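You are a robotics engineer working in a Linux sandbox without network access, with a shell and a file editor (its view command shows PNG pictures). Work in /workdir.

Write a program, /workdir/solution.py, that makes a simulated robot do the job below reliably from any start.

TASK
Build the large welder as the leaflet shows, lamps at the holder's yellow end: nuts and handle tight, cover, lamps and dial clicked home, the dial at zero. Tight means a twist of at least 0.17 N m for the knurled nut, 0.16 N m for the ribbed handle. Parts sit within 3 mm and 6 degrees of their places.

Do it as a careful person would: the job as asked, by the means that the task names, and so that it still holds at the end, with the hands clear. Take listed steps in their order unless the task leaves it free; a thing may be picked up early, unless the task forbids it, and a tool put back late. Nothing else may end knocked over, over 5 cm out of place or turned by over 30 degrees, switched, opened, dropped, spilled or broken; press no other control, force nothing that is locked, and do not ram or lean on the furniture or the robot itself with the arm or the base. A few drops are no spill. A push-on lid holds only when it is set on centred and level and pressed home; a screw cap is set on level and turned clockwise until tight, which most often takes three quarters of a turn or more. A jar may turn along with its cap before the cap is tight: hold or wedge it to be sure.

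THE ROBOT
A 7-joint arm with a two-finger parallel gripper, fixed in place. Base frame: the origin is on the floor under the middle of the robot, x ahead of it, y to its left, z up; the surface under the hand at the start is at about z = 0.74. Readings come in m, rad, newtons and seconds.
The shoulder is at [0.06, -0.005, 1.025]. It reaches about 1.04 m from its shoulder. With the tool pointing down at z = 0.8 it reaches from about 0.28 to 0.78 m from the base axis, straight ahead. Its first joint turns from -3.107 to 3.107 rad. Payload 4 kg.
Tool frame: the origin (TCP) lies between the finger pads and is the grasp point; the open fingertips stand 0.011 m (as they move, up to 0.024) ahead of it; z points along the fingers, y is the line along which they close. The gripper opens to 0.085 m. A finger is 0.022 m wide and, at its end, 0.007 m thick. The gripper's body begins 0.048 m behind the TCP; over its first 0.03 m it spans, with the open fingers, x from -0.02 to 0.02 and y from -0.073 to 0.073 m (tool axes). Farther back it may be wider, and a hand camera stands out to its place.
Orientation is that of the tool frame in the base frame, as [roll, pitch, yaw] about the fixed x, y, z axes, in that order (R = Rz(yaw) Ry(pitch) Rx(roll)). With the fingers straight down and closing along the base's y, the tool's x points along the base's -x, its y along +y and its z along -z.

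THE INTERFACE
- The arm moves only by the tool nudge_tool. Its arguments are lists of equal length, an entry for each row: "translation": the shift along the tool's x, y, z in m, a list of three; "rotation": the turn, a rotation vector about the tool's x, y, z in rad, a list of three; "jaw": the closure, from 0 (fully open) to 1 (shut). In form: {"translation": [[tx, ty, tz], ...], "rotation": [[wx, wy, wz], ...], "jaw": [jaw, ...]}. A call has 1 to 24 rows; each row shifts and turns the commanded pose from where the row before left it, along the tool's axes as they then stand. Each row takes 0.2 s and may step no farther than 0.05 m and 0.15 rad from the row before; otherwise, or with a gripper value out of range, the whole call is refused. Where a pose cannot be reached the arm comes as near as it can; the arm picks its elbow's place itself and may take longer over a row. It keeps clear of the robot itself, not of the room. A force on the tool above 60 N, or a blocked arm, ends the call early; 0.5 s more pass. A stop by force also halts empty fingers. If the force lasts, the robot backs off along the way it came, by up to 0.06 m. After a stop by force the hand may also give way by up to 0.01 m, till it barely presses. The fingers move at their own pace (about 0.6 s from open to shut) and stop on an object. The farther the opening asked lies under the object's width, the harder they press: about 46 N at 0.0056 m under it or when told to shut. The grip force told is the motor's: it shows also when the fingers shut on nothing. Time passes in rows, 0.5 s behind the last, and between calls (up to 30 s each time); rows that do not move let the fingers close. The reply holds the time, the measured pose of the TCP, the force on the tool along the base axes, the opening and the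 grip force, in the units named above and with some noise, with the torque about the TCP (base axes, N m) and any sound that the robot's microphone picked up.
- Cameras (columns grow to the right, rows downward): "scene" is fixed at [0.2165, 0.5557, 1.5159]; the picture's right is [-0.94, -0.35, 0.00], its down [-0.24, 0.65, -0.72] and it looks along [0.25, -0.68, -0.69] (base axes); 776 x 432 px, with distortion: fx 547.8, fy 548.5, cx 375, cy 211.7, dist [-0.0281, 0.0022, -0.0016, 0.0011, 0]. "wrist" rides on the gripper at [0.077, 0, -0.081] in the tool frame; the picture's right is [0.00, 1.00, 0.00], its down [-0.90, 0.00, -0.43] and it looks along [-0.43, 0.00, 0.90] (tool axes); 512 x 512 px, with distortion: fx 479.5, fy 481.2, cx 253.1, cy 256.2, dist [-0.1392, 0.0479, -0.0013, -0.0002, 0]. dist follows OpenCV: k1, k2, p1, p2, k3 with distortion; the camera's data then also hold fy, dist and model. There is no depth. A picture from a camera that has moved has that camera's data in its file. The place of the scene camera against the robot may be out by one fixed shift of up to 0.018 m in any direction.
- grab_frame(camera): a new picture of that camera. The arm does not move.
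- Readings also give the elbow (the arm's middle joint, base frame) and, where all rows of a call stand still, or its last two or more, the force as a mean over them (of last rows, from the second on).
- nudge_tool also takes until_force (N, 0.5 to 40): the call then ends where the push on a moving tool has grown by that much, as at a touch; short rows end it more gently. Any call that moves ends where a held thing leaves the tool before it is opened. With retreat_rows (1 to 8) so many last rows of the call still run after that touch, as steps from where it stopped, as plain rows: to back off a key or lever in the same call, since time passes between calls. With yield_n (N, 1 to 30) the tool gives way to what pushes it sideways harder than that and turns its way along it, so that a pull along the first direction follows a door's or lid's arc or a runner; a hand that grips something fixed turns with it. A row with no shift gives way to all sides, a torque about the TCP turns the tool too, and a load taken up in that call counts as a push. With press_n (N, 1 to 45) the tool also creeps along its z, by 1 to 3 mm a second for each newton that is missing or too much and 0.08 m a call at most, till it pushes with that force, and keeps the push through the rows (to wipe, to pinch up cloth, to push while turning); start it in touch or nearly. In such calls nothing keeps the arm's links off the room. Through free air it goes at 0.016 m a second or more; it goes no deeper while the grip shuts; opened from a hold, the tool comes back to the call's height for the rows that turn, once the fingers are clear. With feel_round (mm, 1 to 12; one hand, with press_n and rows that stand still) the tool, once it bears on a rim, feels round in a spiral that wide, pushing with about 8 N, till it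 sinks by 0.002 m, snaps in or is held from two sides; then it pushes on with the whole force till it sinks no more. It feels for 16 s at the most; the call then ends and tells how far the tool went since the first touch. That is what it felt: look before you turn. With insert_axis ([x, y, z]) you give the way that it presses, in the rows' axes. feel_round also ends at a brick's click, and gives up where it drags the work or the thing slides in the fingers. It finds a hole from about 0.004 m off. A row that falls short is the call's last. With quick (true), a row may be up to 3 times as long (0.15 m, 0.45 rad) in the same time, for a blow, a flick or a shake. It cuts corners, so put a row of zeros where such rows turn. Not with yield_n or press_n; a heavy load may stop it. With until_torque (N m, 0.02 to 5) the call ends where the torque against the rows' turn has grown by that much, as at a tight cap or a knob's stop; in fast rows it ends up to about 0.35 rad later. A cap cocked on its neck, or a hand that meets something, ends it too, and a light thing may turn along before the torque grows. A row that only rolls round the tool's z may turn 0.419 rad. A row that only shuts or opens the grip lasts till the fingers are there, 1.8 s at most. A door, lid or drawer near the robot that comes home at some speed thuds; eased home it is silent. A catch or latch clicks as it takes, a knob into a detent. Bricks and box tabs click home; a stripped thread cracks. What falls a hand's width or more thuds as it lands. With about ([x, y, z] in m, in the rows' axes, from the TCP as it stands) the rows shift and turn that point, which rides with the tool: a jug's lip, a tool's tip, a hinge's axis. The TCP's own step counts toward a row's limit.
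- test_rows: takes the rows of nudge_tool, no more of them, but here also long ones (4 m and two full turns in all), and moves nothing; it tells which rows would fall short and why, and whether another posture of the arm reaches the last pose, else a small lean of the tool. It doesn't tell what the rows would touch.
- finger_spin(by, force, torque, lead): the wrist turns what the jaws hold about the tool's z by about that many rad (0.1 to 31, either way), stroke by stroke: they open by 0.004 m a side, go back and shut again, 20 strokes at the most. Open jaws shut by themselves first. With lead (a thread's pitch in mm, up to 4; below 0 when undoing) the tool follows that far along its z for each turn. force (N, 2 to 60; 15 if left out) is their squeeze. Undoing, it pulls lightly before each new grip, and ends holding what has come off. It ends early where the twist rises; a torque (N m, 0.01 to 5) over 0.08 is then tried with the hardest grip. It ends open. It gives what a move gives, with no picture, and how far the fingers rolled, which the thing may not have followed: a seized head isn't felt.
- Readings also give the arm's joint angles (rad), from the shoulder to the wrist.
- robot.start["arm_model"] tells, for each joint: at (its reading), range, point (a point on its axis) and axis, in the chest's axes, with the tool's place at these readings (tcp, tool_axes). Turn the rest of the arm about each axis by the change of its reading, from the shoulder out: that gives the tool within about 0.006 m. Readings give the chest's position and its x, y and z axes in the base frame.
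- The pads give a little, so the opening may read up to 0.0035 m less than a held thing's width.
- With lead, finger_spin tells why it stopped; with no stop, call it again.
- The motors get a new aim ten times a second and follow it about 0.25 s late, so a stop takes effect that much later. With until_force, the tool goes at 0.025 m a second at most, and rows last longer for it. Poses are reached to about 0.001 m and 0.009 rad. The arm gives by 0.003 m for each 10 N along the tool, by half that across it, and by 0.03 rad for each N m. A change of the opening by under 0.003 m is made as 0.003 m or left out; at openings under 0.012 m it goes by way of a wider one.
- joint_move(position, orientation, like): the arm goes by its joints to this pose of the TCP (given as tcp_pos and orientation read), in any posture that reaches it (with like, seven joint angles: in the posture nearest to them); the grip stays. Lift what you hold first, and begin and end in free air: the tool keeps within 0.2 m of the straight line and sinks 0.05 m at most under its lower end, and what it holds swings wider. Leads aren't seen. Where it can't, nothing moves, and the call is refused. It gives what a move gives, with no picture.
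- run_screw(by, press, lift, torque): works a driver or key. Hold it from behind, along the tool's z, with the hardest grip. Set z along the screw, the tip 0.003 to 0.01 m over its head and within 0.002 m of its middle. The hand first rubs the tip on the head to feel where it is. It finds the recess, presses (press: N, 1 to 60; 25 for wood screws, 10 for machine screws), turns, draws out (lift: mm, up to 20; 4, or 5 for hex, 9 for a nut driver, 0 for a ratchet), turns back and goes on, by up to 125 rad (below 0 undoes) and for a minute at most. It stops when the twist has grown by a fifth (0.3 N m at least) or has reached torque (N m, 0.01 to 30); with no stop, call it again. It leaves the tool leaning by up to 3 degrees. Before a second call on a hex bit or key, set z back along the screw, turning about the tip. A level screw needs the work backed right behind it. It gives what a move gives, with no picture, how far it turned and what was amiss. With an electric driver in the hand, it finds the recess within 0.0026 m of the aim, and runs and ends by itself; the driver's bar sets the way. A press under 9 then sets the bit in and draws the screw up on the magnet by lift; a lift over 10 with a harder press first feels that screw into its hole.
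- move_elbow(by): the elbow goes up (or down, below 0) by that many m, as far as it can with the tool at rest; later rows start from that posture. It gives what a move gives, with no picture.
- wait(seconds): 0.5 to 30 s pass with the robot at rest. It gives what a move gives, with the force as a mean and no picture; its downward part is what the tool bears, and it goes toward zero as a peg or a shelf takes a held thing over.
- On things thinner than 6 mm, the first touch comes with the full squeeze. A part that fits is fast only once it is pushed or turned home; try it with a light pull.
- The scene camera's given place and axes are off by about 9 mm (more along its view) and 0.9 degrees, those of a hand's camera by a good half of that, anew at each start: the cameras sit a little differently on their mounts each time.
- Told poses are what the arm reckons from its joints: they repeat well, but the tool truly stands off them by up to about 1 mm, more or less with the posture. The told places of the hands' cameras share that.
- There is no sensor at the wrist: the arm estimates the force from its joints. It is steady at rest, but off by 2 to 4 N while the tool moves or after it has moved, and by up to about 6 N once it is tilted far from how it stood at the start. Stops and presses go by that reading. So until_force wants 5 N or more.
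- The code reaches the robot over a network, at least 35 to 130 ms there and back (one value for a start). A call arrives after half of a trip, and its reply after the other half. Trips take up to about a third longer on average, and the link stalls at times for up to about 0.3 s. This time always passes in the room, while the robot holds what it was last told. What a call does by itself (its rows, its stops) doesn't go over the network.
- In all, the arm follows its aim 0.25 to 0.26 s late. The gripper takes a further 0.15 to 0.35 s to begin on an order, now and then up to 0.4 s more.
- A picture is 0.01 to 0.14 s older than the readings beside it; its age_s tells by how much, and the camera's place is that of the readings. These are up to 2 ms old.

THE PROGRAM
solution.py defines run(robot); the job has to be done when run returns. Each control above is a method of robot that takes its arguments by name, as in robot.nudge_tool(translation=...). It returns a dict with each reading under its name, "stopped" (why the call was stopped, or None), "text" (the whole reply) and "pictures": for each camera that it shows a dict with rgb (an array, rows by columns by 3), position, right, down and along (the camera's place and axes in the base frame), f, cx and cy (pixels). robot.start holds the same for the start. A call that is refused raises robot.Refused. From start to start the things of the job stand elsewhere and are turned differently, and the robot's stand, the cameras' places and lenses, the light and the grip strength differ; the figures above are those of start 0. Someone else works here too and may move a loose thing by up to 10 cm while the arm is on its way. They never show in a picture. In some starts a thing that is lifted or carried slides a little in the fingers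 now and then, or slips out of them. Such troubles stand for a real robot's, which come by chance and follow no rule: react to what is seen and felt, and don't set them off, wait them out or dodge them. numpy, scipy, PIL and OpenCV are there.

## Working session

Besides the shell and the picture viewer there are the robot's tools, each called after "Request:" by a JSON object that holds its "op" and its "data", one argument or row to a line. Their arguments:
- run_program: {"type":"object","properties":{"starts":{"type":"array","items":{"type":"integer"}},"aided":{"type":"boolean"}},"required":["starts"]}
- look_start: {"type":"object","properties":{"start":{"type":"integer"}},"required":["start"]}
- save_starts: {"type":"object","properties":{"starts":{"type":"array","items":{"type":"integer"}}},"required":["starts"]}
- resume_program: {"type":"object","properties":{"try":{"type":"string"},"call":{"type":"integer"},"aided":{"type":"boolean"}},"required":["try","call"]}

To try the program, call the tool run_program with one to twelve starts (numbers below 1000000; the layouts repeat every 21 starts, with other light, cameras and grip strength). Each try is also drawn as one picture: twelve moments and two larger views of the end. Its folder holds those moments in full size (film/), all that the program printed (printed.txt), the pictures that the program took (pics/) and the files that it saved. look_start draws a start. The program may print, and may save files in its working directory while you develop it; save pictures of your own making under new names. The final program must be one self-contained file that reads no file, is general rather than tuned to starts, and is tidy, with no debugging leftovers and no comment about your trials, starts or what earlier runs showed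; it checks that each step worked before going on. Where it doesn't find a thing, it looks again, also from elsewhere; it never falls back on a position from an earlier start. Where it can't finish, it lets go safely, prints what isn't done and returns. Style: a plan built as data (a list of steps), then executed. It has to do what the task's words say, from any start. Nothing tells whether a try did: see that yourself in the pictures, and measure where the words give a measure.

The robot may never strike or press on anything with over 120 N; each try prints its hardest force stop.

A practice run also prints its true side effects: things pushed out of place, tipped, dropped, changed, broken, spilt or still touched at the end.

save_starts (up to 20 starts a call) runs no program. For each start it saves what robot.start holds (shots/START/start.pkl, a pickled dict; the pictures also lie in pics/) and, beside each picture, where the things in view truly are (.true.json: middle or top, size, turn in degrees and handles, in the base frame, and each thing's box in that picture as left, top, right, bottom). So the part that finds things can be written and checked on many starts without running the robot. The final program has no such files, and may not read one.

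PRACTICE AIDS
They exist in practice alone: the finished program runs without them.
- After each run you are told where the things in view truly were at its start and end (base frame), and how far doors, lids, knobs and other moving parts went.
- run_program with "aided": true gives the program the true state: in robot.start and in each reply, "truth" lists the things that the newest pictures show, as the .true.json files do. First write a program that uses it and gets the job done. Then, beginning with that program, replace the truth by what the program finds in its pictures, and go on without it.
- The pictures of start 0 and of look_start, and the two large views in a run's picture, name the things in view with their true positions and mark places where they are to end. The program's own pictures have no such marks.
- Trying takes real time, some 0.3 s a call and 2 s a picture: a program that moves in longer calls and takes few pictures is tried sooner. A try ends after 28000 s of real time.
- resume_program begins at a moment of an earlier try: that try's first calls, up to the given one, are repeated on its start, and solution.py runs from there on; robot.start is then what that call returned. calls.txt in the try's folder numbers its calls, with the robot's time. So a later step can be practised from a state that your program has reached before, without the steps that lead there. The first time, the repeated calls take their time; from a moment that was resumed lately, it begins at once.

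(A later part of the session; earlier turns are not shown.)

```bash
cd /workdir && cat src/p3_arm.py
```

```text
# ---------------------------------------------------------------- the arm

SHOULDER = np.array([0.06, 0.0, 1.025])
UPPER, FORE, HAND = 0.4208, 0.3143, 0.3095
OPEN = 0.085
FLIP = turn(PI * X)
JOINT_LOW, JOINT_HIGH = np.array([[-2.6, -0.6, -1, 0.12, -2.6, -1.4, -2.9], [2.6, 2.1, 1, 2.5, 2.6, 2.04, 2.9]])
RESERVE = np.array([0.1, 0.1, 0, 0.14, 0.1, 0.08, 0.17])


class Trouble(Exception):
    """Something that the present attempt can't get past."""


def joints_for(tool, reserve=RESERVE, like=np.zeros(7)):
    """Joint angles with the elbow straight up, or None where they come too near their limits.
    The wrist may bend either way; the one nearer to like is taken."""
    wrist = tool[:3, 3] - HAND * tool[:3, 2] - SHOULDER
    bend = (wrist @ wrist - UPPER ** 2 - FORE ** 2) / (2 * UPPER * FORE)
    if abs(bend) >= 1:
        return None
    base, elbow = heading(wrist), np.arccos(bend)
    lift = np.arctan2(norm(wrist[:2]), wrist[2]) - np.arctan2(FORE * np.sin(elbow), UPPER + FORE * bend)
    M = turn(-(lift + elbow) * Y) @ turn(-base * Z) @ tool
    roll, pitch, spin = -heading(M[:, 2]), np.arccos(np.clip(M[2, 2], -1, 1)), np.arctan2(M[2, 1], M[2, 0])
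    ways = np.array([[base, lift, 0, elbow, roll, pitch, spin],
                     [base, lift, 0, elbow, wrap(roll + PI), -pitch, wrap(spin + PI)]])
    ways = ways[((ways >= JOINT_LOW + reserve) & (ways <= JOINT_HIGH - reserve)).all(1) & (True, abs(roll) > 2.1)]
    return min(ways, key=lambda joints: abs(joints - like)[4:].sum(), default=None)


def tool_for(q):
    return (pose(SHOULDER) @ turn(q[0] * Z) @ turn(q[1] * Y) @ pose(UPPER * Z) @ turn(q[3] * Y) @ pose(FORE * Z)
            @ turn(-q[4] * Z) @ turn(q[5] * Y) @ pose(HAND * Z) @ turn((PI - q[6]) * Z))


def between(A, B, share):
    return pose(A[:3, 3] + share * (B - A)[:3, 3], (A @ turn(share * rotvec(inv(A) @ B)))[:3, :3])


def straight(A, B, step):
    distance, angle = apart(A, B)
    count = max(1, int(np.ceil(max(distance / step, angle / min(0.14, 8 * step)))))
    return [between(A, B, (k + 1) / count) for k in range(count)]


def raised(T, height):
    return pose(height * Z) @ T


def backed(tool, distance):
    return tool @ pose(-distance * Z)


def gazing(target, yaw, tilt, distance):
    """The tool pose that centres target in the picture, the camera leaning out on the side yaw."""
    return pose(target) @ turn(yaw * Z) @ turn(tilt * Y) @ FLIP @ turn(PI / 2 * Z) @ pose(-distance * Z) @ inv(CAMERA)


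def within_reach(tool):
    """The pose, or one shifted as little as needed toward the middle of the arm's range."""
    way = outward(heading(tool[:3, 3] - SHOULDER))
    for shift in sorted(0.015 * np.arange(-20, 10), key=abs):
        if joints_for(pose(shift * way) @ tool, RESERVE * (shift != 0)) is not None:
            return pose(shift * way) @ tool
    return tool


class Arm:
    """The robot's controls, in terms of poses in the base frame, which is shifted by lift so as
    to have the bench at TABLE. Rows are relative to the pose last commanded, which is kept as aim."""

    def __init__(self, robot):
        self.robot, self.reading, self.lift = robot, robot.start, np.zeros(3)
        self.aim, self.aim_known = self.tool, False
        self.opening, self.clicked = min(OPEN, self.width), False

    @property
    def tool(self):
        attitude = Rotation.from_euler("xyz", self.reading["orientation"]).as_matrix()
        return pose(self.reading["tcp_pos"] + self.lift, attitude)

    @property
    def width(self):
        return self.reading["gripper_width"]

    @property
    def joints(self):
        return np.array(self.reading["joint angles"])

    @property
    def force(self):
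        return np.array(self.reading["wrist_force"])

    @property
    def stopped(self):
        return self.reading["stopped"] or ""

    @property
    def fell_short(self):
        return "out of reach" in self.reading["text"]

    @property
    def cramped(self):
        """Whether a joint has come to its end, or the wrist has rolled over on passing its straight posture."""
        roll, pitch = self.joints[4:6]
        return self.fell_short or abs(pitch) > 0.3 and abs(roll) > (2.7 if pitch > 0 else 1.8)

    def read(self, reply):
        self.reading = reply
        self.clicked |= any(sound in str(reply.get("heard")) for sound in ("snap", "click"))

    def call(self, control, **arguments):
        """Runs a control that moves the tool in its own way."""
        self.read(getattr(self.robot, control)(**arguments))
        self.aim, self.aim_known = self.tool, False

    def follow(self, poses, **options):
        """Moves through the poses, a row for each; False if it was stopped on the way."""
        for first in range(0, len(poses), 24):
            chain = [self.aim] + poses[first:first + 24]
            steps = [inv(a) @ b for a, b in itertools.pairwise(chain)]
            self.read(self.robot.nudge_tool(
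                translation=[step[:3, 3].tolist() for step in steps],
                rotation=[rotvec(step).tolist() for step in steps],
                jaw=[float(1 - self.opening / OPEN)] * len(steps), **options))
            self.aim = chain[-1]
            if self.stopped or self.fell_short:
                "as was asked" in self.stopped or log("  STOP", self.stopped[:70], off(self.tool, self.aim), self.force)  #DEV
                passed = [T for a, b in itertools.pairwise(chain) for T in straight(a, b, 0.0005)]
                passed = [self.tool] if self.fell_short else passed
                self.aim = min(passed, key=lambda T: apart(T, self.tool) @ np.array([1, 0.1]))
                self.aim_known = False
                return False
        return True

    def move(self, goal, step=0.01, rest=0, **options):
        return self.follow(straight(self.aim, goal, step) + [goal] * rest, **options)

    def push(self, force, rows=2, **options):
        """Presses straight down, where the tool stands."""
        attitude = self.aim[:3, :3]
        self.follow([self.aim] * rows, press_n=force, insert_axis=(-attitude[2]).tolist(), **options)
        self.aim, self.aim_known = pose(self.tool[:3, 3], attitude), False

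    def come_to_rest(self):
        """In free air: waits till the tool stands, and draws aim toward where it does."""
        before = self.aim
        for _ in range(4):
            if apart(self.tool, before) @ np.array([1, 0.1]) < 0.002:
                break
            before = self.tool
            self.follow([self.aim] * 2)
        self.aim, self.aim_known = between(self.aim, self.tool, 0.4 if self.aim_known else 0.9), True

    def set_jaws(self, opening):
        self.opening = float(np.clip(opening, 0, OPEN))
        self.follow([self.aim] * 2)

    def swing(self, goal):
        """Goes to a pose by the joints, into the posture with the elbow up; False if refused."""
        try:
            self.call("joint_move", position=(goal[:3, 3] - self.lift).tolist(), like=joints_for(goal, 0).tolist(),
                      orientation=Rotation.from_matrix(goal[:3, :3]).as_euler("xyz").tolist())
        except self.robot.Refused as refusal:
            log("refused", refusal)  #DEV
            return False
        if apart(self.tool, goal)[0] < 0.003:
            self.aim, self.aim_known = goal, True
        return True

    def unwind(self):
        """Up from the work, and from any posture to the one with the elbow up and the camera facing outward."""
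        for _ in range(6):
            if self.aim[2, 3] < 1.05:
                self.move(within_reach(raised(self.aim, 1.1 - self.aim[2, 3])), 0.04)
        side = heading(self.tool[:3, 3] - SHOULDER)
        home = tool_for([side, 0.1, 0, 1.6, 0, PI - 1.7, 0])
        log("  UNWIND", self.joints)  #DEV
        for _ in range(4):
            if self.swing(home) and abs(self.joints[2]) < 0.4 and not self.cramped:
                return
            self.move(pose(tool_for([side, 0, 0, 1.65, 0, PI - 1.65, 0])[:3, 3], self.aim[:3, :3]), 0.04)
            self.call("move_elbow", by=0.2)
        raise Trouble("the arm can't get into its working posture")


# ---------------------------------------------------------------- keeping clear

@dataclass
class Grip:
    """The tool's pose in a part's frame, the part's width, and the opening that passes it.
    A rough grip closes askew, so that the part turns in it."""
    tool: np.ndarray
    width: float
    opening: float
    rough: bool = False


def hand_at(tool, width):
    return [Thing(kind, tool) for kind in (jaws(round(width, 3), BULK), PALM, WRIST)]


def headroom(movers):
    """Height of the lowest point of these things above the bench."""
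    return min((mover.shape.wires @ mover.pose[2, :3]).min() + mover.pose[2, 3] for mover in movers) - TABLE


def clearance(movers, things, enough):
    for mover, thing in itertools.product(movers, things):
        if enough > 0 and norm(mover.centre - thing.centre) < mover.shape.radius + thing.shape.radius + enough:
            enough = gap(mover, thing, enough)
    return enough


def route(start, posture, goal, width, things, load=None):
    """Rows from start (joints at posture) to goal that keep clear, as low as may be and slower near things.
    load is a thing in the hand, its pose given in the tool frame."""
    def room(tool):
        movers = hand_at(tool, width) + ([Thing(load.kind, tool @ load.pose)] if load else [])
        return clearance(movers, things, min(0.05, headroom(movers)))

    ends = [(end, min(room(end), 0.02)) for end in (start, goal)]

    def leg(A, qa, B, qb, widening):
        plumb = norm((A - B)[:2, 3]) < 0.1 and apart(A, B)[1] < 0.05
        by_joints = qa is not None and qb is not None and max(abs(qb - qa)) > 0.45 and not plumb
        rows, share = [A], 0.0

        def at(t):
            return tool_for(qa + t * (qb - qa)) if by_joints else between(A, B, t)

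        while share < 1:
            free = room(rows[-1])
            if free < min(0.02, *(0.6 * own + widening * apart(rows[-1], end)[0] - 0.002 for end, own in ends)):
                return None
            distance, angle = apart(at(share), at(share + 0.01))
            pace = np.clip(0.008 + 0.8 * free, 0.008, 0.046)
            share = min(1, share + 0.01 / max(distance / pace, angle / min(0.135, 5 * pace), 1e-6))
            rows += straight(rows[-1], at(share), 0.049)
        return rows[1:]

    top, final = max(start[2, 3], goal[2, 3]), joints_for(goal, like=posture / 2)
    final = posture if final is None else final
    for widening, rise in itertools.product((0.15, 0.02), (None, 0, 0.03, 0.06, 0.1, 0.15, 0.2, 0.26)):
        stops = [] if rise is None else [within_reach(raised(T, top + rise - T[2, 3])) for T in (start, goal)]
        if any(joints_for(stop, 0) is None for stop in stops):
            continue
        rows, chain = [], [start, *stops, goal]
        joints = [joints_for(T, 0, posture if 2 * k < len(chain) else final) for k, T in enumerate(chain)]
        for (A, qa), (B, qb) in itertools.pairwise(zip(chain, joints)):
            piece = leg(A, qa, B, qb, widening) if max(apart(A, B)) > 1e-5 else []
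            if piece is None:
                break
            rows += piece
        else:
            return rows
    return None


def spun(T, count):
    return [T @ turn(2 * PI * k / count * Z) for k in range(count)]


def lean_of(tool):
    return np.degrees(np.arccos(np.clip(-tool[2, 2], -1, 1)))


def closings(part):
    """Lines along which the pads can close on a part: frame (y along the line), width, cost."""
    kind = part.kind
    height, _, *widths = np.array(kind.hold) * MM
    height = max(height - 0.007, 0.002) if part.pose[2, 2] < -0.5 else height
    frames = spun(pose(height * Z), 1 if kind.same == 0 else 24 if kind.alike > 4 else 2 * len(widths))
    lines = [(frame, widths[k % len(widths)], 0.5 * (k % len(widths))) for k, frame in enumerate(frames)]
    length = kind.shape.high[kind.shape.half[:, 0] > 0.012 * bool(kind.same), 2].max()
    if length < (0.075 if kind.same else 0.03) and abs(part.pose[2, 2]) < 0.5:
        lines += [(pose(length / 2 * Z) @ turn(side * PI / 2 * X), length, 1.5) for side in SIDES]
    if kind.shape.radius > 0.06 and abs(part.pose[2, 0]) > 0.5:
        upper = pose((0.045 * np.sign(part.pose[2, 0]), 0, min(height, 0.045)))
        lines += [(frame, widths[0], 3) for frame in spun(upper, 2)]
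    return lines


def stances(part, line):
    """Poses that the part may be taken in, with their costs: a round one is the same all
    round, and another rocks into line with slightly slanting pads."""
    if part.kind.same == 0:
        return [(T, 0) for T in spun(part.pose, 24)]
    return [(part.pose @ line @ turn(rock * X) @ inv(line), 30 * abs(rock)) for rock in (0, 0.1, -0.1, 0.2, -0.2)]


def lump(part):
    """The upright cylinder that encloses the part as it lies."""
    points = place(part.pose, part.shape.wires) / MM
    (x, y), radius = cv2.minEnclosingCircle(np.float32(points[:, :2]))
    low, height = points[:, 2].min(), np.ptp(points[:, 2])
    middle = np.median(points[:, 2]) - low
    kind = Kind("lump", Shape(rod(radius, 0, height, BLACK)), same=0, hold=(middle, 6, 2 * radius))
    return Thing(kind, pose(np.array([x, y, low]) * MM))


def plan_carry(part, goals, things, start, stroke=0.03, most_lean=60):
    """The best way to take the part and bring it to one of the goal poses, which it enters from
    stroke above. Gives the tool's pose for taking it, the grip and the goal; or None."""
    deepest, here, rooms = part.kind.hold[1] * MM, joints_for(start), {}

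    def reachable(poses, base, limit, slant=0.28):
        for T, cost in poses:
            tool = T @ base
            lean = lean_of(tool)
            joints = joints_for(tool) if lean < limit + 3 and abs(tool[2, 1]) < slant else None
            if joints is not None:
                strain = 0.2 * abs(joints[6]) + max(0, abs(joints[6]) - 1.5) + 3 * max(0, 0.6 - joints[3]) + 3 * abs(tool[2, 1])
                yield T, joints, cost + strain + lean / 25 + (lean / 45) ** 2

    def room(tool, grip, lift):
        key = (tool.tobytes(), grip.opening)
        if key not in rooms:
            free = 0.006 if headroom(hand_at(tool, grip.width)[:2]) > 0.001 else -1
            for stance, width in [(tool, grip.opening), (tool, grip.width),
                                  *[(backed(tool, d), grip.opening) for d in (0.015, 0.03, 0.045)],
                                  *[(raised(tool, d), grip.width) for d in (lift / 2, lift)]]:
                if free > 0.0008:
                    free = clearance(hand_at(stance, width), things, free) if joints_for(stance) is not None else -1
            for height, start in itertools.product((0.06, 0.1, 0.14), (tool, backed(tool, 0.045))):
                if free > 0.0008:
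                    free = clearance(hand_at(raised(start, height), grip.opening), things, free + height / 30) - height / 30
            way_out = free > 0.0008 and joints_for(within_reach(raised(backed(tool, 0.045), 0.1)), 0) is not None
            rooms[key] = free if way_out else -1
        return rooms[key]

    def embraces(grip):
        key = grip.tool.tobytes()
        if key not in rooms:
            rooms[key] = clearance(hand_at(grip.tool, grip.width + 0.007), [Thing(part.kind, np.eye(4))], 0.002) > 0.001
        return rooms[key]

    options = []
    for (frame, width, extra), tilt in itertools.product(closings(part), np.radians(np.arange(-180, 180, 15))):
        base = frame @ turn(tilt * Y) @ FLIP @ pose(-tip_ahead(width) * Z)
        takes = list(reachable(stances(part, frame), base, 62, 0.55))
        gives = list(reachable([(goal, 0) for goal in goals], base, most_lean)) if takes else []
        for (T, qt, taking), (goal, qg, giving) in itertools.product(takes, gives):
            travel = 0.25 * norm(qg - qt) + (0 if here is None else 0.1 * norm(qt - here))
            options.append((extra + taking + giving + travel, base, width, T, goal))
    pads = sorted((2 * (1 - depth / deepest) + 120 * abs(aside) + 1.0 * (play < 0.01), depth, aside, play)
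                  for depth in np.linspace(deepest, 2.5 * MM, 5) for aside in (0, 0.004, -0.004, 0.007, -0.007)
                  for play in (0.012, 0.006) if depth > 0.5 * abs(aside))
    best, lowest = None, np.inf
    for cost, base, width, T, goal in sorted(options, key=lambda option: option[0]):
        for extra, depth, aside, play in pads:
            if cost + extra >= lowest or len(rooms) > 6000:
                break
            grip = Grip(base @ pose((aside, 0, depth)), width, min(OPEN, width + play))
            taking = room(T @ grip.tool, grip, 0.03) if embraces(grip) else -1
            giving = room(goal @ grip.tool, grip, stroke) if taking > 0.0008 else -1
            total = cost + extra + 500 * (0.006 - taking) + 300 * max(0, 0.003 - giving)
            if giving > 0.0008 and total < lowest:
                best, lowest = (T @ grip.tool, grip, goal), total
    return best


def plan_rake(part, toward, things):
    """A stroke of the closed fingertips along the bench that pushes the part roughly toward
    a place. Gives the tool's pose at its start and the stroke's shift; or None."""
    def free(tool, others):
        return joints_for(tool) is not None and clearance(hand_at(tool, 0), others, 0.004) >= 0.004

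    facing = pose(part.centre) @ turn(heading(part.centre - SHOULDER) * Z)
    for aside, lean in itertools.product((0, 0.5, -0.5, 1, -1, 1.5, -1.5), (0, 0.3, -0.3, 0.55, 0.7, -0.7, 0.85, 1, 1.1)):
        shift = 0.07 * outward(heading(toward - part.centre) + aside)
        over = backed(facing @ turn(-lean * Y) @ FLIP, tip_ahead(0))
        starts = [pose((0.003 - headroom(hand_at(over, 0))) * Z - share * shift) @ over for share in np.arange(0.1, 1.5, 0.05)]
        start = next((T for T in starts if clearance(hand_at(T, 0), [part], 0.005) >= 0.005), None)
        if (start is not None and all(free(raised(start, height), [part, *things]) for height in (0, 0.03, 0.06))
                and all(free(pose(share * shift) @ start, things) for share in (0.25, 0.5, 0.75, 1))
                and all(clearance([Thing(part.kind, pose(share * shift) @ part.pose)], things, 1) > 0.01 * share for share in (0.3, 0.6, 1))):
            return start, shift
    return None
```

```bash
cd /workdir && cat src/p2_see.py
```

```text
# ---------------------------------------------------------------- pictures

CAMERA = pose((0.0769, 0, -0.0813)) @ turn(-0.4446 * Y) @ turn(PI / 2 * Z)  # in the tool frame
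SIZE, FOCAL = 544, 480.0
LENS = np.array([[FOCAL, 0, (SIZE - 1) / 2], [0, FOCAL, (SIZE - 1) / 2], [0, 0, 1]])

# Colours as (brightness, red less green, blue less green) in logarithms, relative to the
# bench top: label, mean, spread, weight.
PALETTE = (
    (BENCH, (-0.1, 0.0, 0.0), (0.2, 0.012, 0.02), 10),
    (BENCH, (-0.55, 0.005, -0.01), (0.2, 0.02, 0.035), 2),
    (BLUE, (-0.85, -0.5, 0.95), (0.35, 0.18, 0.2), 2),
    (GOLD, (-0.35, 0.14, -0.65), (0.35, 0.06, 0.25), 1),
    (GREEN, (-0.85, -1.7, -0.72), (0.35, 0.7, 0.18), 2),
    (RED, (-0.65, 1.15, 0.27), (0.3, 0.35, 0.1), 1),
    (BLACK, (-0.78, -0.1, 0.22), (0.22, 0.022, 0.04), 1),
    (BLACK, (-1.55, -0.02, 0.07), (0.35, 0.06, 0.09), 2),
    (WHITE, (0.4, -0.075, 0.135), (0.13, 0.016, 0.024), 0.5),
    (WHITE, (-0.08, -0.042, 0.088), (0.2, 0.018, 0.03), 0.5),
    (GREY, (0.2, -0.11, 0.21), (0.26, 0.02, 0.026), 1),
    (WOOD, (-0.27, 0.13, -0.11), (0.14, 0.025, 0.035), 0.5),
    (WOOD, (-1.0, 0.16, -0.12), (0.25, 0.035, 0.045), 0.5),
)

# How well a pixel's label (column) suits a model's colour (row).
SUITS = np.eye(len(COLOURS), dtype=np.float32)
SUITS[WHITE, [GREY, BENCH]] = 0.5, 0.3
SUITS[GREY, WHITE] = 0.7
SUITS[GLEAM, [GREY, WHITE]] = 1
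SUITS[SHINY, [GREY, WHITE, BLACK, BENCH, GOLD]] = 1, 1, 0.8, 0.7, 0.5
SUITS[HOLE, [BLACK, BENCH, WOOD]] = 1, 0.5, 0.5
SUITS[PAPER, [WHITE, GREY, BLACK, BLUE, GREEN, RED, GOLD]] = 1, 1, 0.6, 0.6, 0.6, 0.6, 0.6


def tones(rgb):
    light = np.log(cv2.GaussianBlur(rgb.astype(np.float32), (0, 0), 0.7) + 8)
    return cv2.transform(light, np.array([[1 / 3, 1 / 3, 1 / 3], [1, -1, 0], [0, -1, 1]]))


def bench_tone(rgb):
    """The colour of the bench top, which fills most of a picture of the work."""
    tone = tones(rgb)[::4, ::4].reshape(-1, 3)
    tan = (tone[:, 0] > 4) & (abs(tone[:, 1] - 0.14) < 0.16) & (abs(tone[:, 2] + 0.25) < 0.18)
    return np.median(tone[tan] if tan.any() else tone, axis=0)


def classify(rgb, bench):
    tone = cv2.split(tones(rgb) - bench)
    best = np.full(rgb.shape[:2], np.inf, np.float32)
    labels = np.zeros(rgb.shape[:2], np.uint8)
    for label, mean, width, weight in PALETTE:
        misfit = sum(np.square((t - m) / w) for t, m, w in zip(tone, mean, width))
        cost = (misfit + 6) * float(np.prod(width) / weight) ** 0.22
        labels[cost < best] = label
        best = np.minimum(best, cost)
    return labels


def camera_pose(picture):
    axes = np.c_[picture["right"], picture["down"], picture["along"]]
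    return pose(picture["position"], Rotation.from_matrix(axes).as_matrix())


def lens_of(picture):
    matrix = [[picture["f"], 0, picture["cx"]], [0, picture.get("fy", picture["f"]), picture["cy"]], [0, 0, 1]]
    return np.array(matrix, float), np.array(picture.get("dist", [0] * 5), float)


class View:
    """A picture of the hand camera with its distortion taken out."""

    def __init__(self, picture, tool, width, bench, mount):
        maps = cv2.initUndistortRectifyMap(*lens_of(picture), None, LENS, (SIZE, SIZE), cv2.CV_32FC1)
        rows, columns = picture["rgb"].shape[:2]
        self.rgb = cv2.remap(picture["rgb"], *maps, cv2.INTER_CUBIC, borderMode=cv2.BORDER_REPLICATE)
        self.inside = (maps[0] > 2) & (maps[0] < columns - 3) & (maps[1] > 2) & (maps[1] < rows - 3)
        self.labels = classify(self.rgb, bench)
        self.tool, self.width, self.told = tool, width, tool @ CAMERA
        self.fingers = Thing(jaws(width, PADS), tool)
        self.remount(mount)

    def remount(self, mount):
        self.pose = self.told @ mount
        self.eye = self.pose[:3, 3]
        self.open = self.inside.copy()
        hand = Thing(jaws(self.width, SHADE), self.tool)
        for low, high in zip(hand.shape.low, hand.shape.high):
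            outline = cv2.convexHull(np.rint(self.project(place(hand.pose, grid(*zip(low, high))))).astype(np.int32))
            cv2.fillConvexPoly(self.open.view(np.uint8), outline, 0)
        self.free = self.open.copy()

    def project(self, points):
        local = (points - self.eye) @ self.pose[:3, :3]
        return FOCAL * local[..., :2] / np.maximum(local[..., 2:], 0.01) + LENS[:2, 2]

    def rays(self, pixels):
        return np.c_[(pixels - LENS[:2, 2]) / FOCAL, np.ones(len(pixels))] @ self.pose[:3, :3].T

    def shows(self, points, mask=None):
        pixels = np.rint(self.project(points)).astype(int)
        u, v = np.clip(pixels, 0, SIZE - 1).T
        return (self.open if mask is None else mask)[v, u] & (pixels[:, 0] == u) & (pixels[:, 1] == v)

    def draw(self, thing, others=(), cells=48):
        """The thing's colours on a window of the picture (-1 beside it, -2 where others show
        there, -3 where they hide it), and that window."""
        outline = self.project(place(thing.pose, thing.shape.corners))
        low, high = np.clip(outline.min(0), 0, SIZE), np.clip(outline.max(0), 0, SIZE)
        step = max(1, round(np.sqrt(np.prod(high - low)) / cells))
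        low, high = np.clip([low - 3 * step - 3, high + 3 * step + 3], 0, SIZE).astype(int)
        columns, rows = (np.arange(a, b, step) for a, b in zip(low, high))
        rays = self.rays(grid(rows, columns)[:, ::-1])
        depth, solid = thing.cast(self.eye, rays)
        colours = np.where(depth < np.inf, thing.shape.colour[solid], -1)
        for other in others:
            colours = np.where(other.cast(self.eye, rays)[0] < depth, -2 - (depth < np.inf), colours)
        return colours.reshape(len(rows), len(columns)), np.s_[low[1]:high[1]:step, low[0]:high[0]:step]

    def explain(self, thing):
        """Takes the pixels that a known thing accounts for out of further searches."""
        colours, (rows, columns) = self.draw(thing, cells=110)
        window = np.s_[rows.start:rows.stop, columns.start:columns.stop]
        labels = self.labels[window]
        for colour in np.unique(colours[colours >= 0]):
            area = cv2.resize(np.uint8(colours == colour), None, fx=rows.step, fy=rows.step,
                              interpolation=cv2.INTER_NEAREST)
            area = cv2.dilate(area, np.ones((rows.step + 4,) * 2, np.uint8))[:labels.shape[0], :labels.shape[1]]
            self.free[window] &= ~((area > 0) & (SUITS[colour, labels] > 0) & (labels != BENCH))


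# ---------------------------------------------------------------- fitting models to pictures

LEAST_SCORE = 0.3


def edge_terms(thing, view, blur, others=()):
    """Matches the thing's visible edges with the picture's, within about blur pixels. Gives
    the edge points, pixels moved per metre moved, offsets in pixels and weights."""
    eye = place(inv(thing.pose), view.eye)
    points, tangents = thing.shape.edges(eye)
    world = place(thing.pose, points)
    keep = np.flatnonzero(view.shows(world, view.inside if thing is view.fingers else None))
    for cover in (thing, *others):
        if len(keep):
            keep = keep[cover.cast(view.eye, world[keep] - view.eye, 0.15 * MM)[0] > 0.999]
    if not len(keep):
        return np.zeros((0, 3)), np.zeros((0, 3)), np.zeros(0), np.zeros(0)
    world, sight = world[keep], world[keep] - view.eye
    across = np.cross(sight, tangents[keep] @ thing.pose[:3, :3].T)
    normal = across @ view.pose[:3, :2]
    length = norm(normal, axis=1, keepdims=True) + 1e-9
    slopes = FOCAL * across / length / (sight @ view.pose[:3, 2:3])
    steps = np.arange(-2.5 * blur - 1.5, 2.5 * blur + 1.6, 0.5)
    probes = np.float32(view.project(world)[:, None] + (normal / length)[:, None] * steps[:, None])
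    profile = np.float32(cv2.remap(view.rgb, probes[..., 0], probes[..., 1], cv2.INTER_CUBIC))
    contrast = norm(profile[:, 3:] - profile[:, :-3], axis=2) / ((profile[:, 3:] + profile[:, :-3]).mean(2) + 60)
    before, here, after = contrast[:, :-2], contrast[:, 1:-1], contrast[:, 2:]
    peak = (here > before) & (here >= after)
    offsets = steps[1:-4] + 0.75 + 0.25 * (after - before) / np.where(peak, 2 * here - before - after, 1)
    votes = peak * here ** 2 / (here ** 2 + 0.07 ** 2) * np.exp(-0.5 * (offsets / blur) ** 2)
    total = votes.sum(1)
    weights = total / (total + 0.15) * np.minimum(1, 3 * length[:, 0] / norm(sight, axis=1))
    return world, slopes, (votes * offsets).sum(1) / (total + 1e-9), weights


def jacobian(points, slopes, centre):
    return np.c_[slopes, np.cross(points - centre, slopes)]


def slide(thing, rise=0.0):
    """Freedom of a thing at rest: likely twists (rows), in the base frame."""
    spins = thing.kind.same != 0 or abs(thing.pose[2, 2]) < 0.9
    tips = 0.06 * thing.fallen
    return np.diag([0.01, 0.01, max(rise, tips / 30), tips, tips, 0.2 * spins])


def fit(thing, views, freedom=None, others=(), blurs=(4, 3, 2, 1.5, 1, 0.8, 0.8)):
    """A copy of the thing, moved within its freedom till its edges lie on those seen."""
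    freedom = slide(thing) if freedom is None else freedom
    moved, amounts = Thing(thing.kind, thing.pose), np.zeros(len(freedom))
    for blur in blurs:
        stiffness, pull = np.eye(len(freedom)), -amounts
        for view in views:
            points, slopes, offsets, weights = edge_terms(moved, view, blur, others)
            J = jacobian(points, slopes, moved.centre) @ freedom.T
            stiffness = stiffness + (J.T * weights) @ J / blur ** 2
            pull = pull + J.T @ (weights * offsets) / blur ** 2
        amounts = amounts + np.linalg.solve(stiffness, pull) * (1.4 if blur > 1 else 1)
        moved.pose = twisted(thing.pose, amounts @ freedom, thing.centre)
    return moved


def edge_score(thing, views, others=()):
    """The share of the thing's visible edges that the pictures bear out."""
    weights = np.concatenate([edge_terms(thing, view, 0.8, others)[3] for view in views])
    return weights.sum() / (len(weights) + 5)


def colour_score(thing, views, others=()):
    """How well the thing's colours fill its outline, and how far they end there."""
    (counts, hits), margin, spill, total = np.zeros((2, len(COLOURS))), 1.0, 0.0, 1.0
    for view in views:
        colours, window = view.draw(thing, others)
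        labels, free, within = view.labels[window], view.free[window], colours >= 0
        if not within.any():
            continue
        total += ((within + 0.5 * (colours == -3)) * view.open[window]).sum()
        counts += np.bincount(colours[within & free], minlength=len(COLOURS))
        hits += np.bincount(colours[within & free], SUITS[colours, labels][within & free], len(COLOURS))
        near, far = (cv2.dilate(np.uint8(within), np.ones((k, k), np.uint8)) > 0 for k in (3, 7))
        margin += (far & ~near & view.open[window]).sum()
        spill += (far & ~near & free & (colours == -1) & (labels != BENCH)).sum()
    weights = np.sqrt(counts) * np.where(np.isin(COLOURS, (SHINY, HOLE)), 0.4, 1)
    filled = (weights * hits / (counts + 1e-9)).sum() / (weights.sum() + 1e-9)
    return filled * (1 - 0.8 * spill / margin) * min(1, 2.5 * counts.sum() / total)


def rate(thing, views, others=()):
    thing.score = 1.15 * colour_score(thing, views, others) * edge_score(thing, views, others) if views else 0.0
    return thing


def merit(thing, views, others=()):
    """The score, with a bonus for yellow where the model has brass: that tells two ends apart."""
    yellows = [np.zeros(10)]
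    for view in views * (GOLD in thing.shape.colour and thing.kind.alike > 1):
        colours, window = view.draw(thing, others, cells=200)
        yellows.append(np.log(view.rgb[window][(colours == GOLD) & view.open[window]] + 8.0) @ (0.5, 0.5, -1) - 0.32)
    return rate(thing, views, others).score + np.clip(np.concatenate(yellows), -0.1, 0.5).mean()


def best_views(thing, views, most=4):
    """The views that show most of the thing, and largest."""
    probes = place(thing.pose, (thing.shape.corners + 2 * thing.shape.centre) / 3)
    worth = [view.shows(probes).mean() ** 2 / norm(view.eye - thing.centre) for view in views]
    return [views[i] for i in np.argsort(worth)[::-1][:most] if worth[i] > 0.3 * max(worth)]


def plan_view(thing):
    """Sample points of a thing at the origin as seen from above, with colours and weights;
    those just outside it expect bare bench."""
    reach = place(thing.pose, thing.shape.corners)[:, :2].max(0)
    step = np.clip(np.sqrt(np.prod(reach)) / 4, 2 * MM, 10 * MM)
    inner = np.vstack([grid(*(spread(-r, r, step) for r in reach)), place(thing.pose, thing.shape.middle[0])[:2]])
    outer = grid(*(spread(-r - 1.2 * step, r + 1.2 * step, step) for r in reach))
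    flat = np.vstack([inner, outer])
    depth, solid = thing.cast(np.c_[flat, np.full(len(flat), 2.0)], np.tile(-Z, (len(flat), 1)))
    hit = depth < np.inf
    top = np.flatnonzero(hit[:len(inner)])
    gaps = norm(flat[:, None] - flat[top], axis=2)
    rim = np.flatnonzero(~hit & (gaps.min(1) > 0.9 * step) & (gaps.min(1) < 1.9 * step))[::2]
    heights = 2.0 - depth[np.r_[top, top[gaps[rim].argmin(1)]]]
    colours = np.r_[thing.shape.colour[solid[top]], np.full(len(rim), BENCH)]
    weights = np.r_[np.full(len(top), 0.62 / len(top)), np.full(len(rim), 0.38 / len(rim))]
    return np.c_[flat[np.r_[top, rim]], heights], colours, weights


def scan(kind, rest, views, low, high, most):
    """The likeliest poses of a kind that rests in this way, its centre between two corners."""
    points, colours, weights = plan_view(Thing(kind, rest))
    cell = max(2 * MM, kind.shape.radius / 40)
    rim = int(kind.shape.radius * 1.5 / cell) + 4
    columns, rows = np.ceil((high - low)[:2] / cell).astype(int)
    size = (columns + 2 * rim, rows + 2 * rim)
    codes = [np.where(view.free, view.labels, len(SUITS) + np.uint8(~view.open)) for view in views]
    layers = {}

    def layer(colour, level):
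        if (colour, level) not in layers:
            plane = np.array([[cell, 0, low[0] - rim * cell], [0, cell, low[1] - rim * cell], [0, 0, level * 2 * cell], [0, 0, 1]])
            neutral = 1.0 if colour == BENCH else 0.33
            votes = np.uint8(100 * np.c_[np.r_[SUITS[colour], 0.2 * neutral, 0], [1] * len(SUITS) + [0.2, 0]])
            sums = np.zeros((size[1], size[0], 2), np.float32)
            for view, code in zip(views, codes):
                seen = cv2.warpPerspective(code, LENS @ (inv(view.pose) @ plane)[:3], size, borderValue=len(votes) - 1,
                                           flags=cv2.INTER_NEAREST | cv2.WARP_INVERSE_MAP)
                sums += cv2.LUT(cv2.merge([seen, seen]), np.resize(votes, (256, 1, 2)))
            layers[colour, level] = (sums[..., 0] + 30 * neutral) / (sums[..., 1] + 30)
        return layers[colour, level]

    period = 2 * PI if abs(rest[2, 2]) < 0.9 else 2 * PI / (kind.same or np.inf)
    best, best_yaw = np.zeros((2, rows, columns), np.float32)
    for yaw in spread(0, period, np.clip(2.2 * cell / kind.shape.radius, 0.05, 0.4)):
        total = np.zeros_like(best)
        shifts = np.rint(place(turn(yaw * Z), points)[:, :2] / cell).astype(int) + rim
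        for (i, j), height, colour, weight in zip(shifts, points[:, 2], colours, weights):
            cv2.scaleAdd(layer(colour, round(height / 2 / cell))[j:j + rows, i:i + columns], weight, total, total)
        best_yaw[total > best] = yaw
        best = np.maximum(best, total)
    found = []
    while len(found) < most and best.max() > 0.5:
        j, i = np.unravel_index(best.argmax(), best.shape)
        found.append(Thing(kind, pose((low[0] + i * cell, low[1] + j * cell, 0)) @ turn(best_yaw[j, i] * Z) @ rest, best[j, i]))
        cv2.circle(best, (int(i), int(j)), int(0.5 * kind.shape.radius / cell), 0, -1)
    return found


def floors(kind, low, high, known, fallen):
    """Heights at which a kind may rest between two corners, each with the corners of its area."""
    levels = [(TABLE + rise, low, high) for rise in ((0, 0.012) if kind.shape.radius < 0.035 else (0,))]
    for thing in known * fallen:
        corners = place(thing.pose, thing.shape.corners)
        area = np.maximum(low, corners.min(0)), np.minimum(high, corners.max(0))
        if thing.pose[2, 2] > 0.99 and thing.shape.radius > 0.06 and min((area[1] - area[0])[:2]) > 0.005:
            widest = np.argsort(-thing.shape.half[:, :2].prod(1))[:1 + (thing.kind is HOLDER)]
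            levels += [(thing.pose[2, 3] + top, *area) for top in thing.shape.high[widest, 2]]
    return levels


def search(kinds, views, low, high, known, fallen, least, options=()):
    """Finds one thing for each entry of kinds, with its centre between two corners. The best
    match is taken first and its pixels are then no longer free for the others."""
    options = list(options)
    for kind in dict.fromkeys(kinds):
        guesses = [guess for floor, *area in floors(kind, low, high, known, fallen) for rest in resting(kind, fallen, floor)
                   for guess in scan(kind, rest, views, *area, kinds.count(kind) + 1 + (floor == TABLE) * (2 + fallen * int(14 * norm(high - low))))]
        for guess in guesses:
            guess.score = colour_score(guess, best_views(guess, views, 2), beside(guess, known, 0.02))
        for guess in sorted(guesses, key=lambda guess: -guess.score)[:8 + 8 * fallen]:
            if guess.score > 0.15:
                seen = settle(guess, views, beside(guess, known))
                options += [seen] * all(not sunk(seen, other) for other in known if other.kind is not RACK)
    wanted, found = list(kinds), []
    while options:
        best = max(options, key=lambda option: option.score - 0.08 * (option.fallen + floats(option, known)))
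        if best.score < least:
            break
        found.append(best)
        wanted.remove(best.kind)
        for view in views:
            view.explain(best)
        options = [option for option in options if option.kind in wanted and not overlap(option, best)]
        for option in beside(best, options, 0.04):
            rate(option, best_views(option, views), beside(option, known + found))
    return found


def beside(thing, things, gap=0.08):
    return [other for other in things if other is not thing and other.distance([thing.centre])[0] < thing.shape.radius + gap]


def floats(thing, others):
    return headroom([thing]) > 0.004 and all(other.cast(thing.centre, -Z[None])[0][0] == np.inf for other in others)


def sunk(thing, other):
    """Whether the other one is in the way of the plumb line through the thing."""
    half = thing.centre[2] - TABLE - headroom([thing])
    return other.cast(thing.centre + (half - 0.001) * Z, -Z[None])[0][0] < 2 * half - 0.006


def overlap(one, other):
    return min(one.distance([other.centre])[0], other.distance([one.centre])[0]) < 0


def variants(thing):
    """The poses that could be taken for this one: turned about z, or end for end."""
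    kind, lying = thing.kind, abs(thing.pose[2, 2]) < 0.5
    axis, turns = (Z, 2) if lying else (Y, 2) if 180 in kind.rests else (Z, min(kind.alike, 2 if thing.fallen else 24))
    return [Thing(kind, twisted(thing.pose, np.r_[0, 0, 0, axis * 2 * PI * k / turns], thing.centre)) for k in range(turns)]


def settle(thing, views, others=(), rise=0.0005):
    """The best fit among a rough pose and its variants."""
    views = best_views(thing, views)
    freedom = slide(thing, 0.004 if len(views) > 1 and thing.shape.radius < 0.035 else rise)
    options = variants(thing)
    if len(options) > 4:
        options = variants(fit(thing, views, freedom, others))
        options = sorted(options, key=lambda option: -colour_score(option, views))[:2]
    worth = partial(merit, views=views, others=others)
    options = sorted((fit(option, views, freedom, others) for option in options), key=worth)[-2:]
    guesses = [option.pose @ pose(shift * MM) for option in options for shift in thing.kind.echoes]
    if thing.fallen and options[-1].score > 0.4:
        guesses += [pose(height * Z) @ options[-1].pose for height in (0.005, 0.01)]
    echoes = [fit(Thing(thing.kind, guess), views, freedom, others) for guess in guesses]
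    return max(options + echoes, key=worth) if echoes else options[-1]


LOOSE = np.diag([0.02] * 3 + [0.05] * 3)
LEEWAY = np.r_[0.006, 0.006, 0.01, [0.012] * 3, 0.02, 0.02, 0.001, 1e-4, 1e-4, 0.1]


def corrected(holder, errors):
    """The camera's mount and the holder, given six errors of each."""
    return twisted(np.eye(4), errors[:6], np.zeros(3)), Thing(HOLDER, twisted(holder.pose, errors[6:], holder.centre), loose=False)


def rough_errors(holder, views):
    """A first guess of those errors, from the holder as each view has it."""
    seen = []
    for view in views:
        for guess in scan(HOLDER, *resting(HOLDER), [view], holder.centre - 0.05, holder.centre + 0.05, 1):
            own = rate(fit(settle(guess, [view]), [view], LOOSE, blurs=(4, 4, 3, 3, 2, 2, 1, 1)), [view])
            if own.score > 0.5:
                seen.append((view, view.project(place(own.pose, own.shape.corners))))

    def misfit(errors):
        mount, moved = corrected(holder, errors)
        local = [place(inv(view.told @ mount) @ moved.pose, moved.shape.corners) for view, _ in seen]
        offsets = [FOCAL * p[:, :2] / p[:, 2:] + LENS[:2, 2] - pixels for p, (_, pixels) in zip(local, seen)]
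        return np.r_[np.ravel(offsets), errors / LEEWAY]

    return least_squares(misfit, np.zeros(12), x_scale=LEEWAY, loss="soft_l1").x


def fine_errors(holder, views, errors):
    """Improves the errors by the edges of holder and fingers; also gives how well these then agree."""
    for blur in (4, 4, 3, 3, 2, 2, 1.5, 1.5, 1, 1, 0.8, 0.8, 0.8):
        mount, moved = corrected(holder, errors)
        stiffness, pull, agreement = np.diag(LEEWAY ** -2.0), -errors / LEEWAY ** 2, 0.0
        for view in views:
            view.remount(mount)
            for thing in (moved, view.fingers):
                points, slopes, offsets, weights = edge_terms(thing, view, blur)
                camera = -jacobian(place(inv(view.pose), points), slopes @ view.pose[:3, :3], 0)
                J = np.c_[camera, (thing is moved) * jacobian(points, slopes, holder.centre)]
                stiffness = stiffness + (J.T * weights) @ J / blur ** 2
                pull = pull + J.T @ (weights * offsets) / blur ** 2
                agreement += weights.sum()
        errors = errors + np.linalg.solve(stiffness, pull) * (1.4 if blur > 1 else 1)
    return errors, agreement


def calibrate(holder, views):
    """Fits the camera's place on the hand and the holder's on the bench together. The fingers
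    have several edges side by side, so that is tried with the camera swung a little to each side."""
    best = fine_errors(holder, views, rough_errors(holder, views))
    for reach in (0.004, 0.0025, 0.0015):
        for x, y, z in reach * np.vstack([np.eye(3), -np.eye(3)]):
            other = fine_errors(holder, views, best[0] + np.r_[x, y, z / 2, y / 0.3, -x / 0.3, [0] * 7])
            other[1] > best[1] + 20 and log("calib", round(best[1]), round(other[1]))  #DEV
            best = max(best, other, key=lambda option: option[1])
    return corrected(holder, best[0])
```

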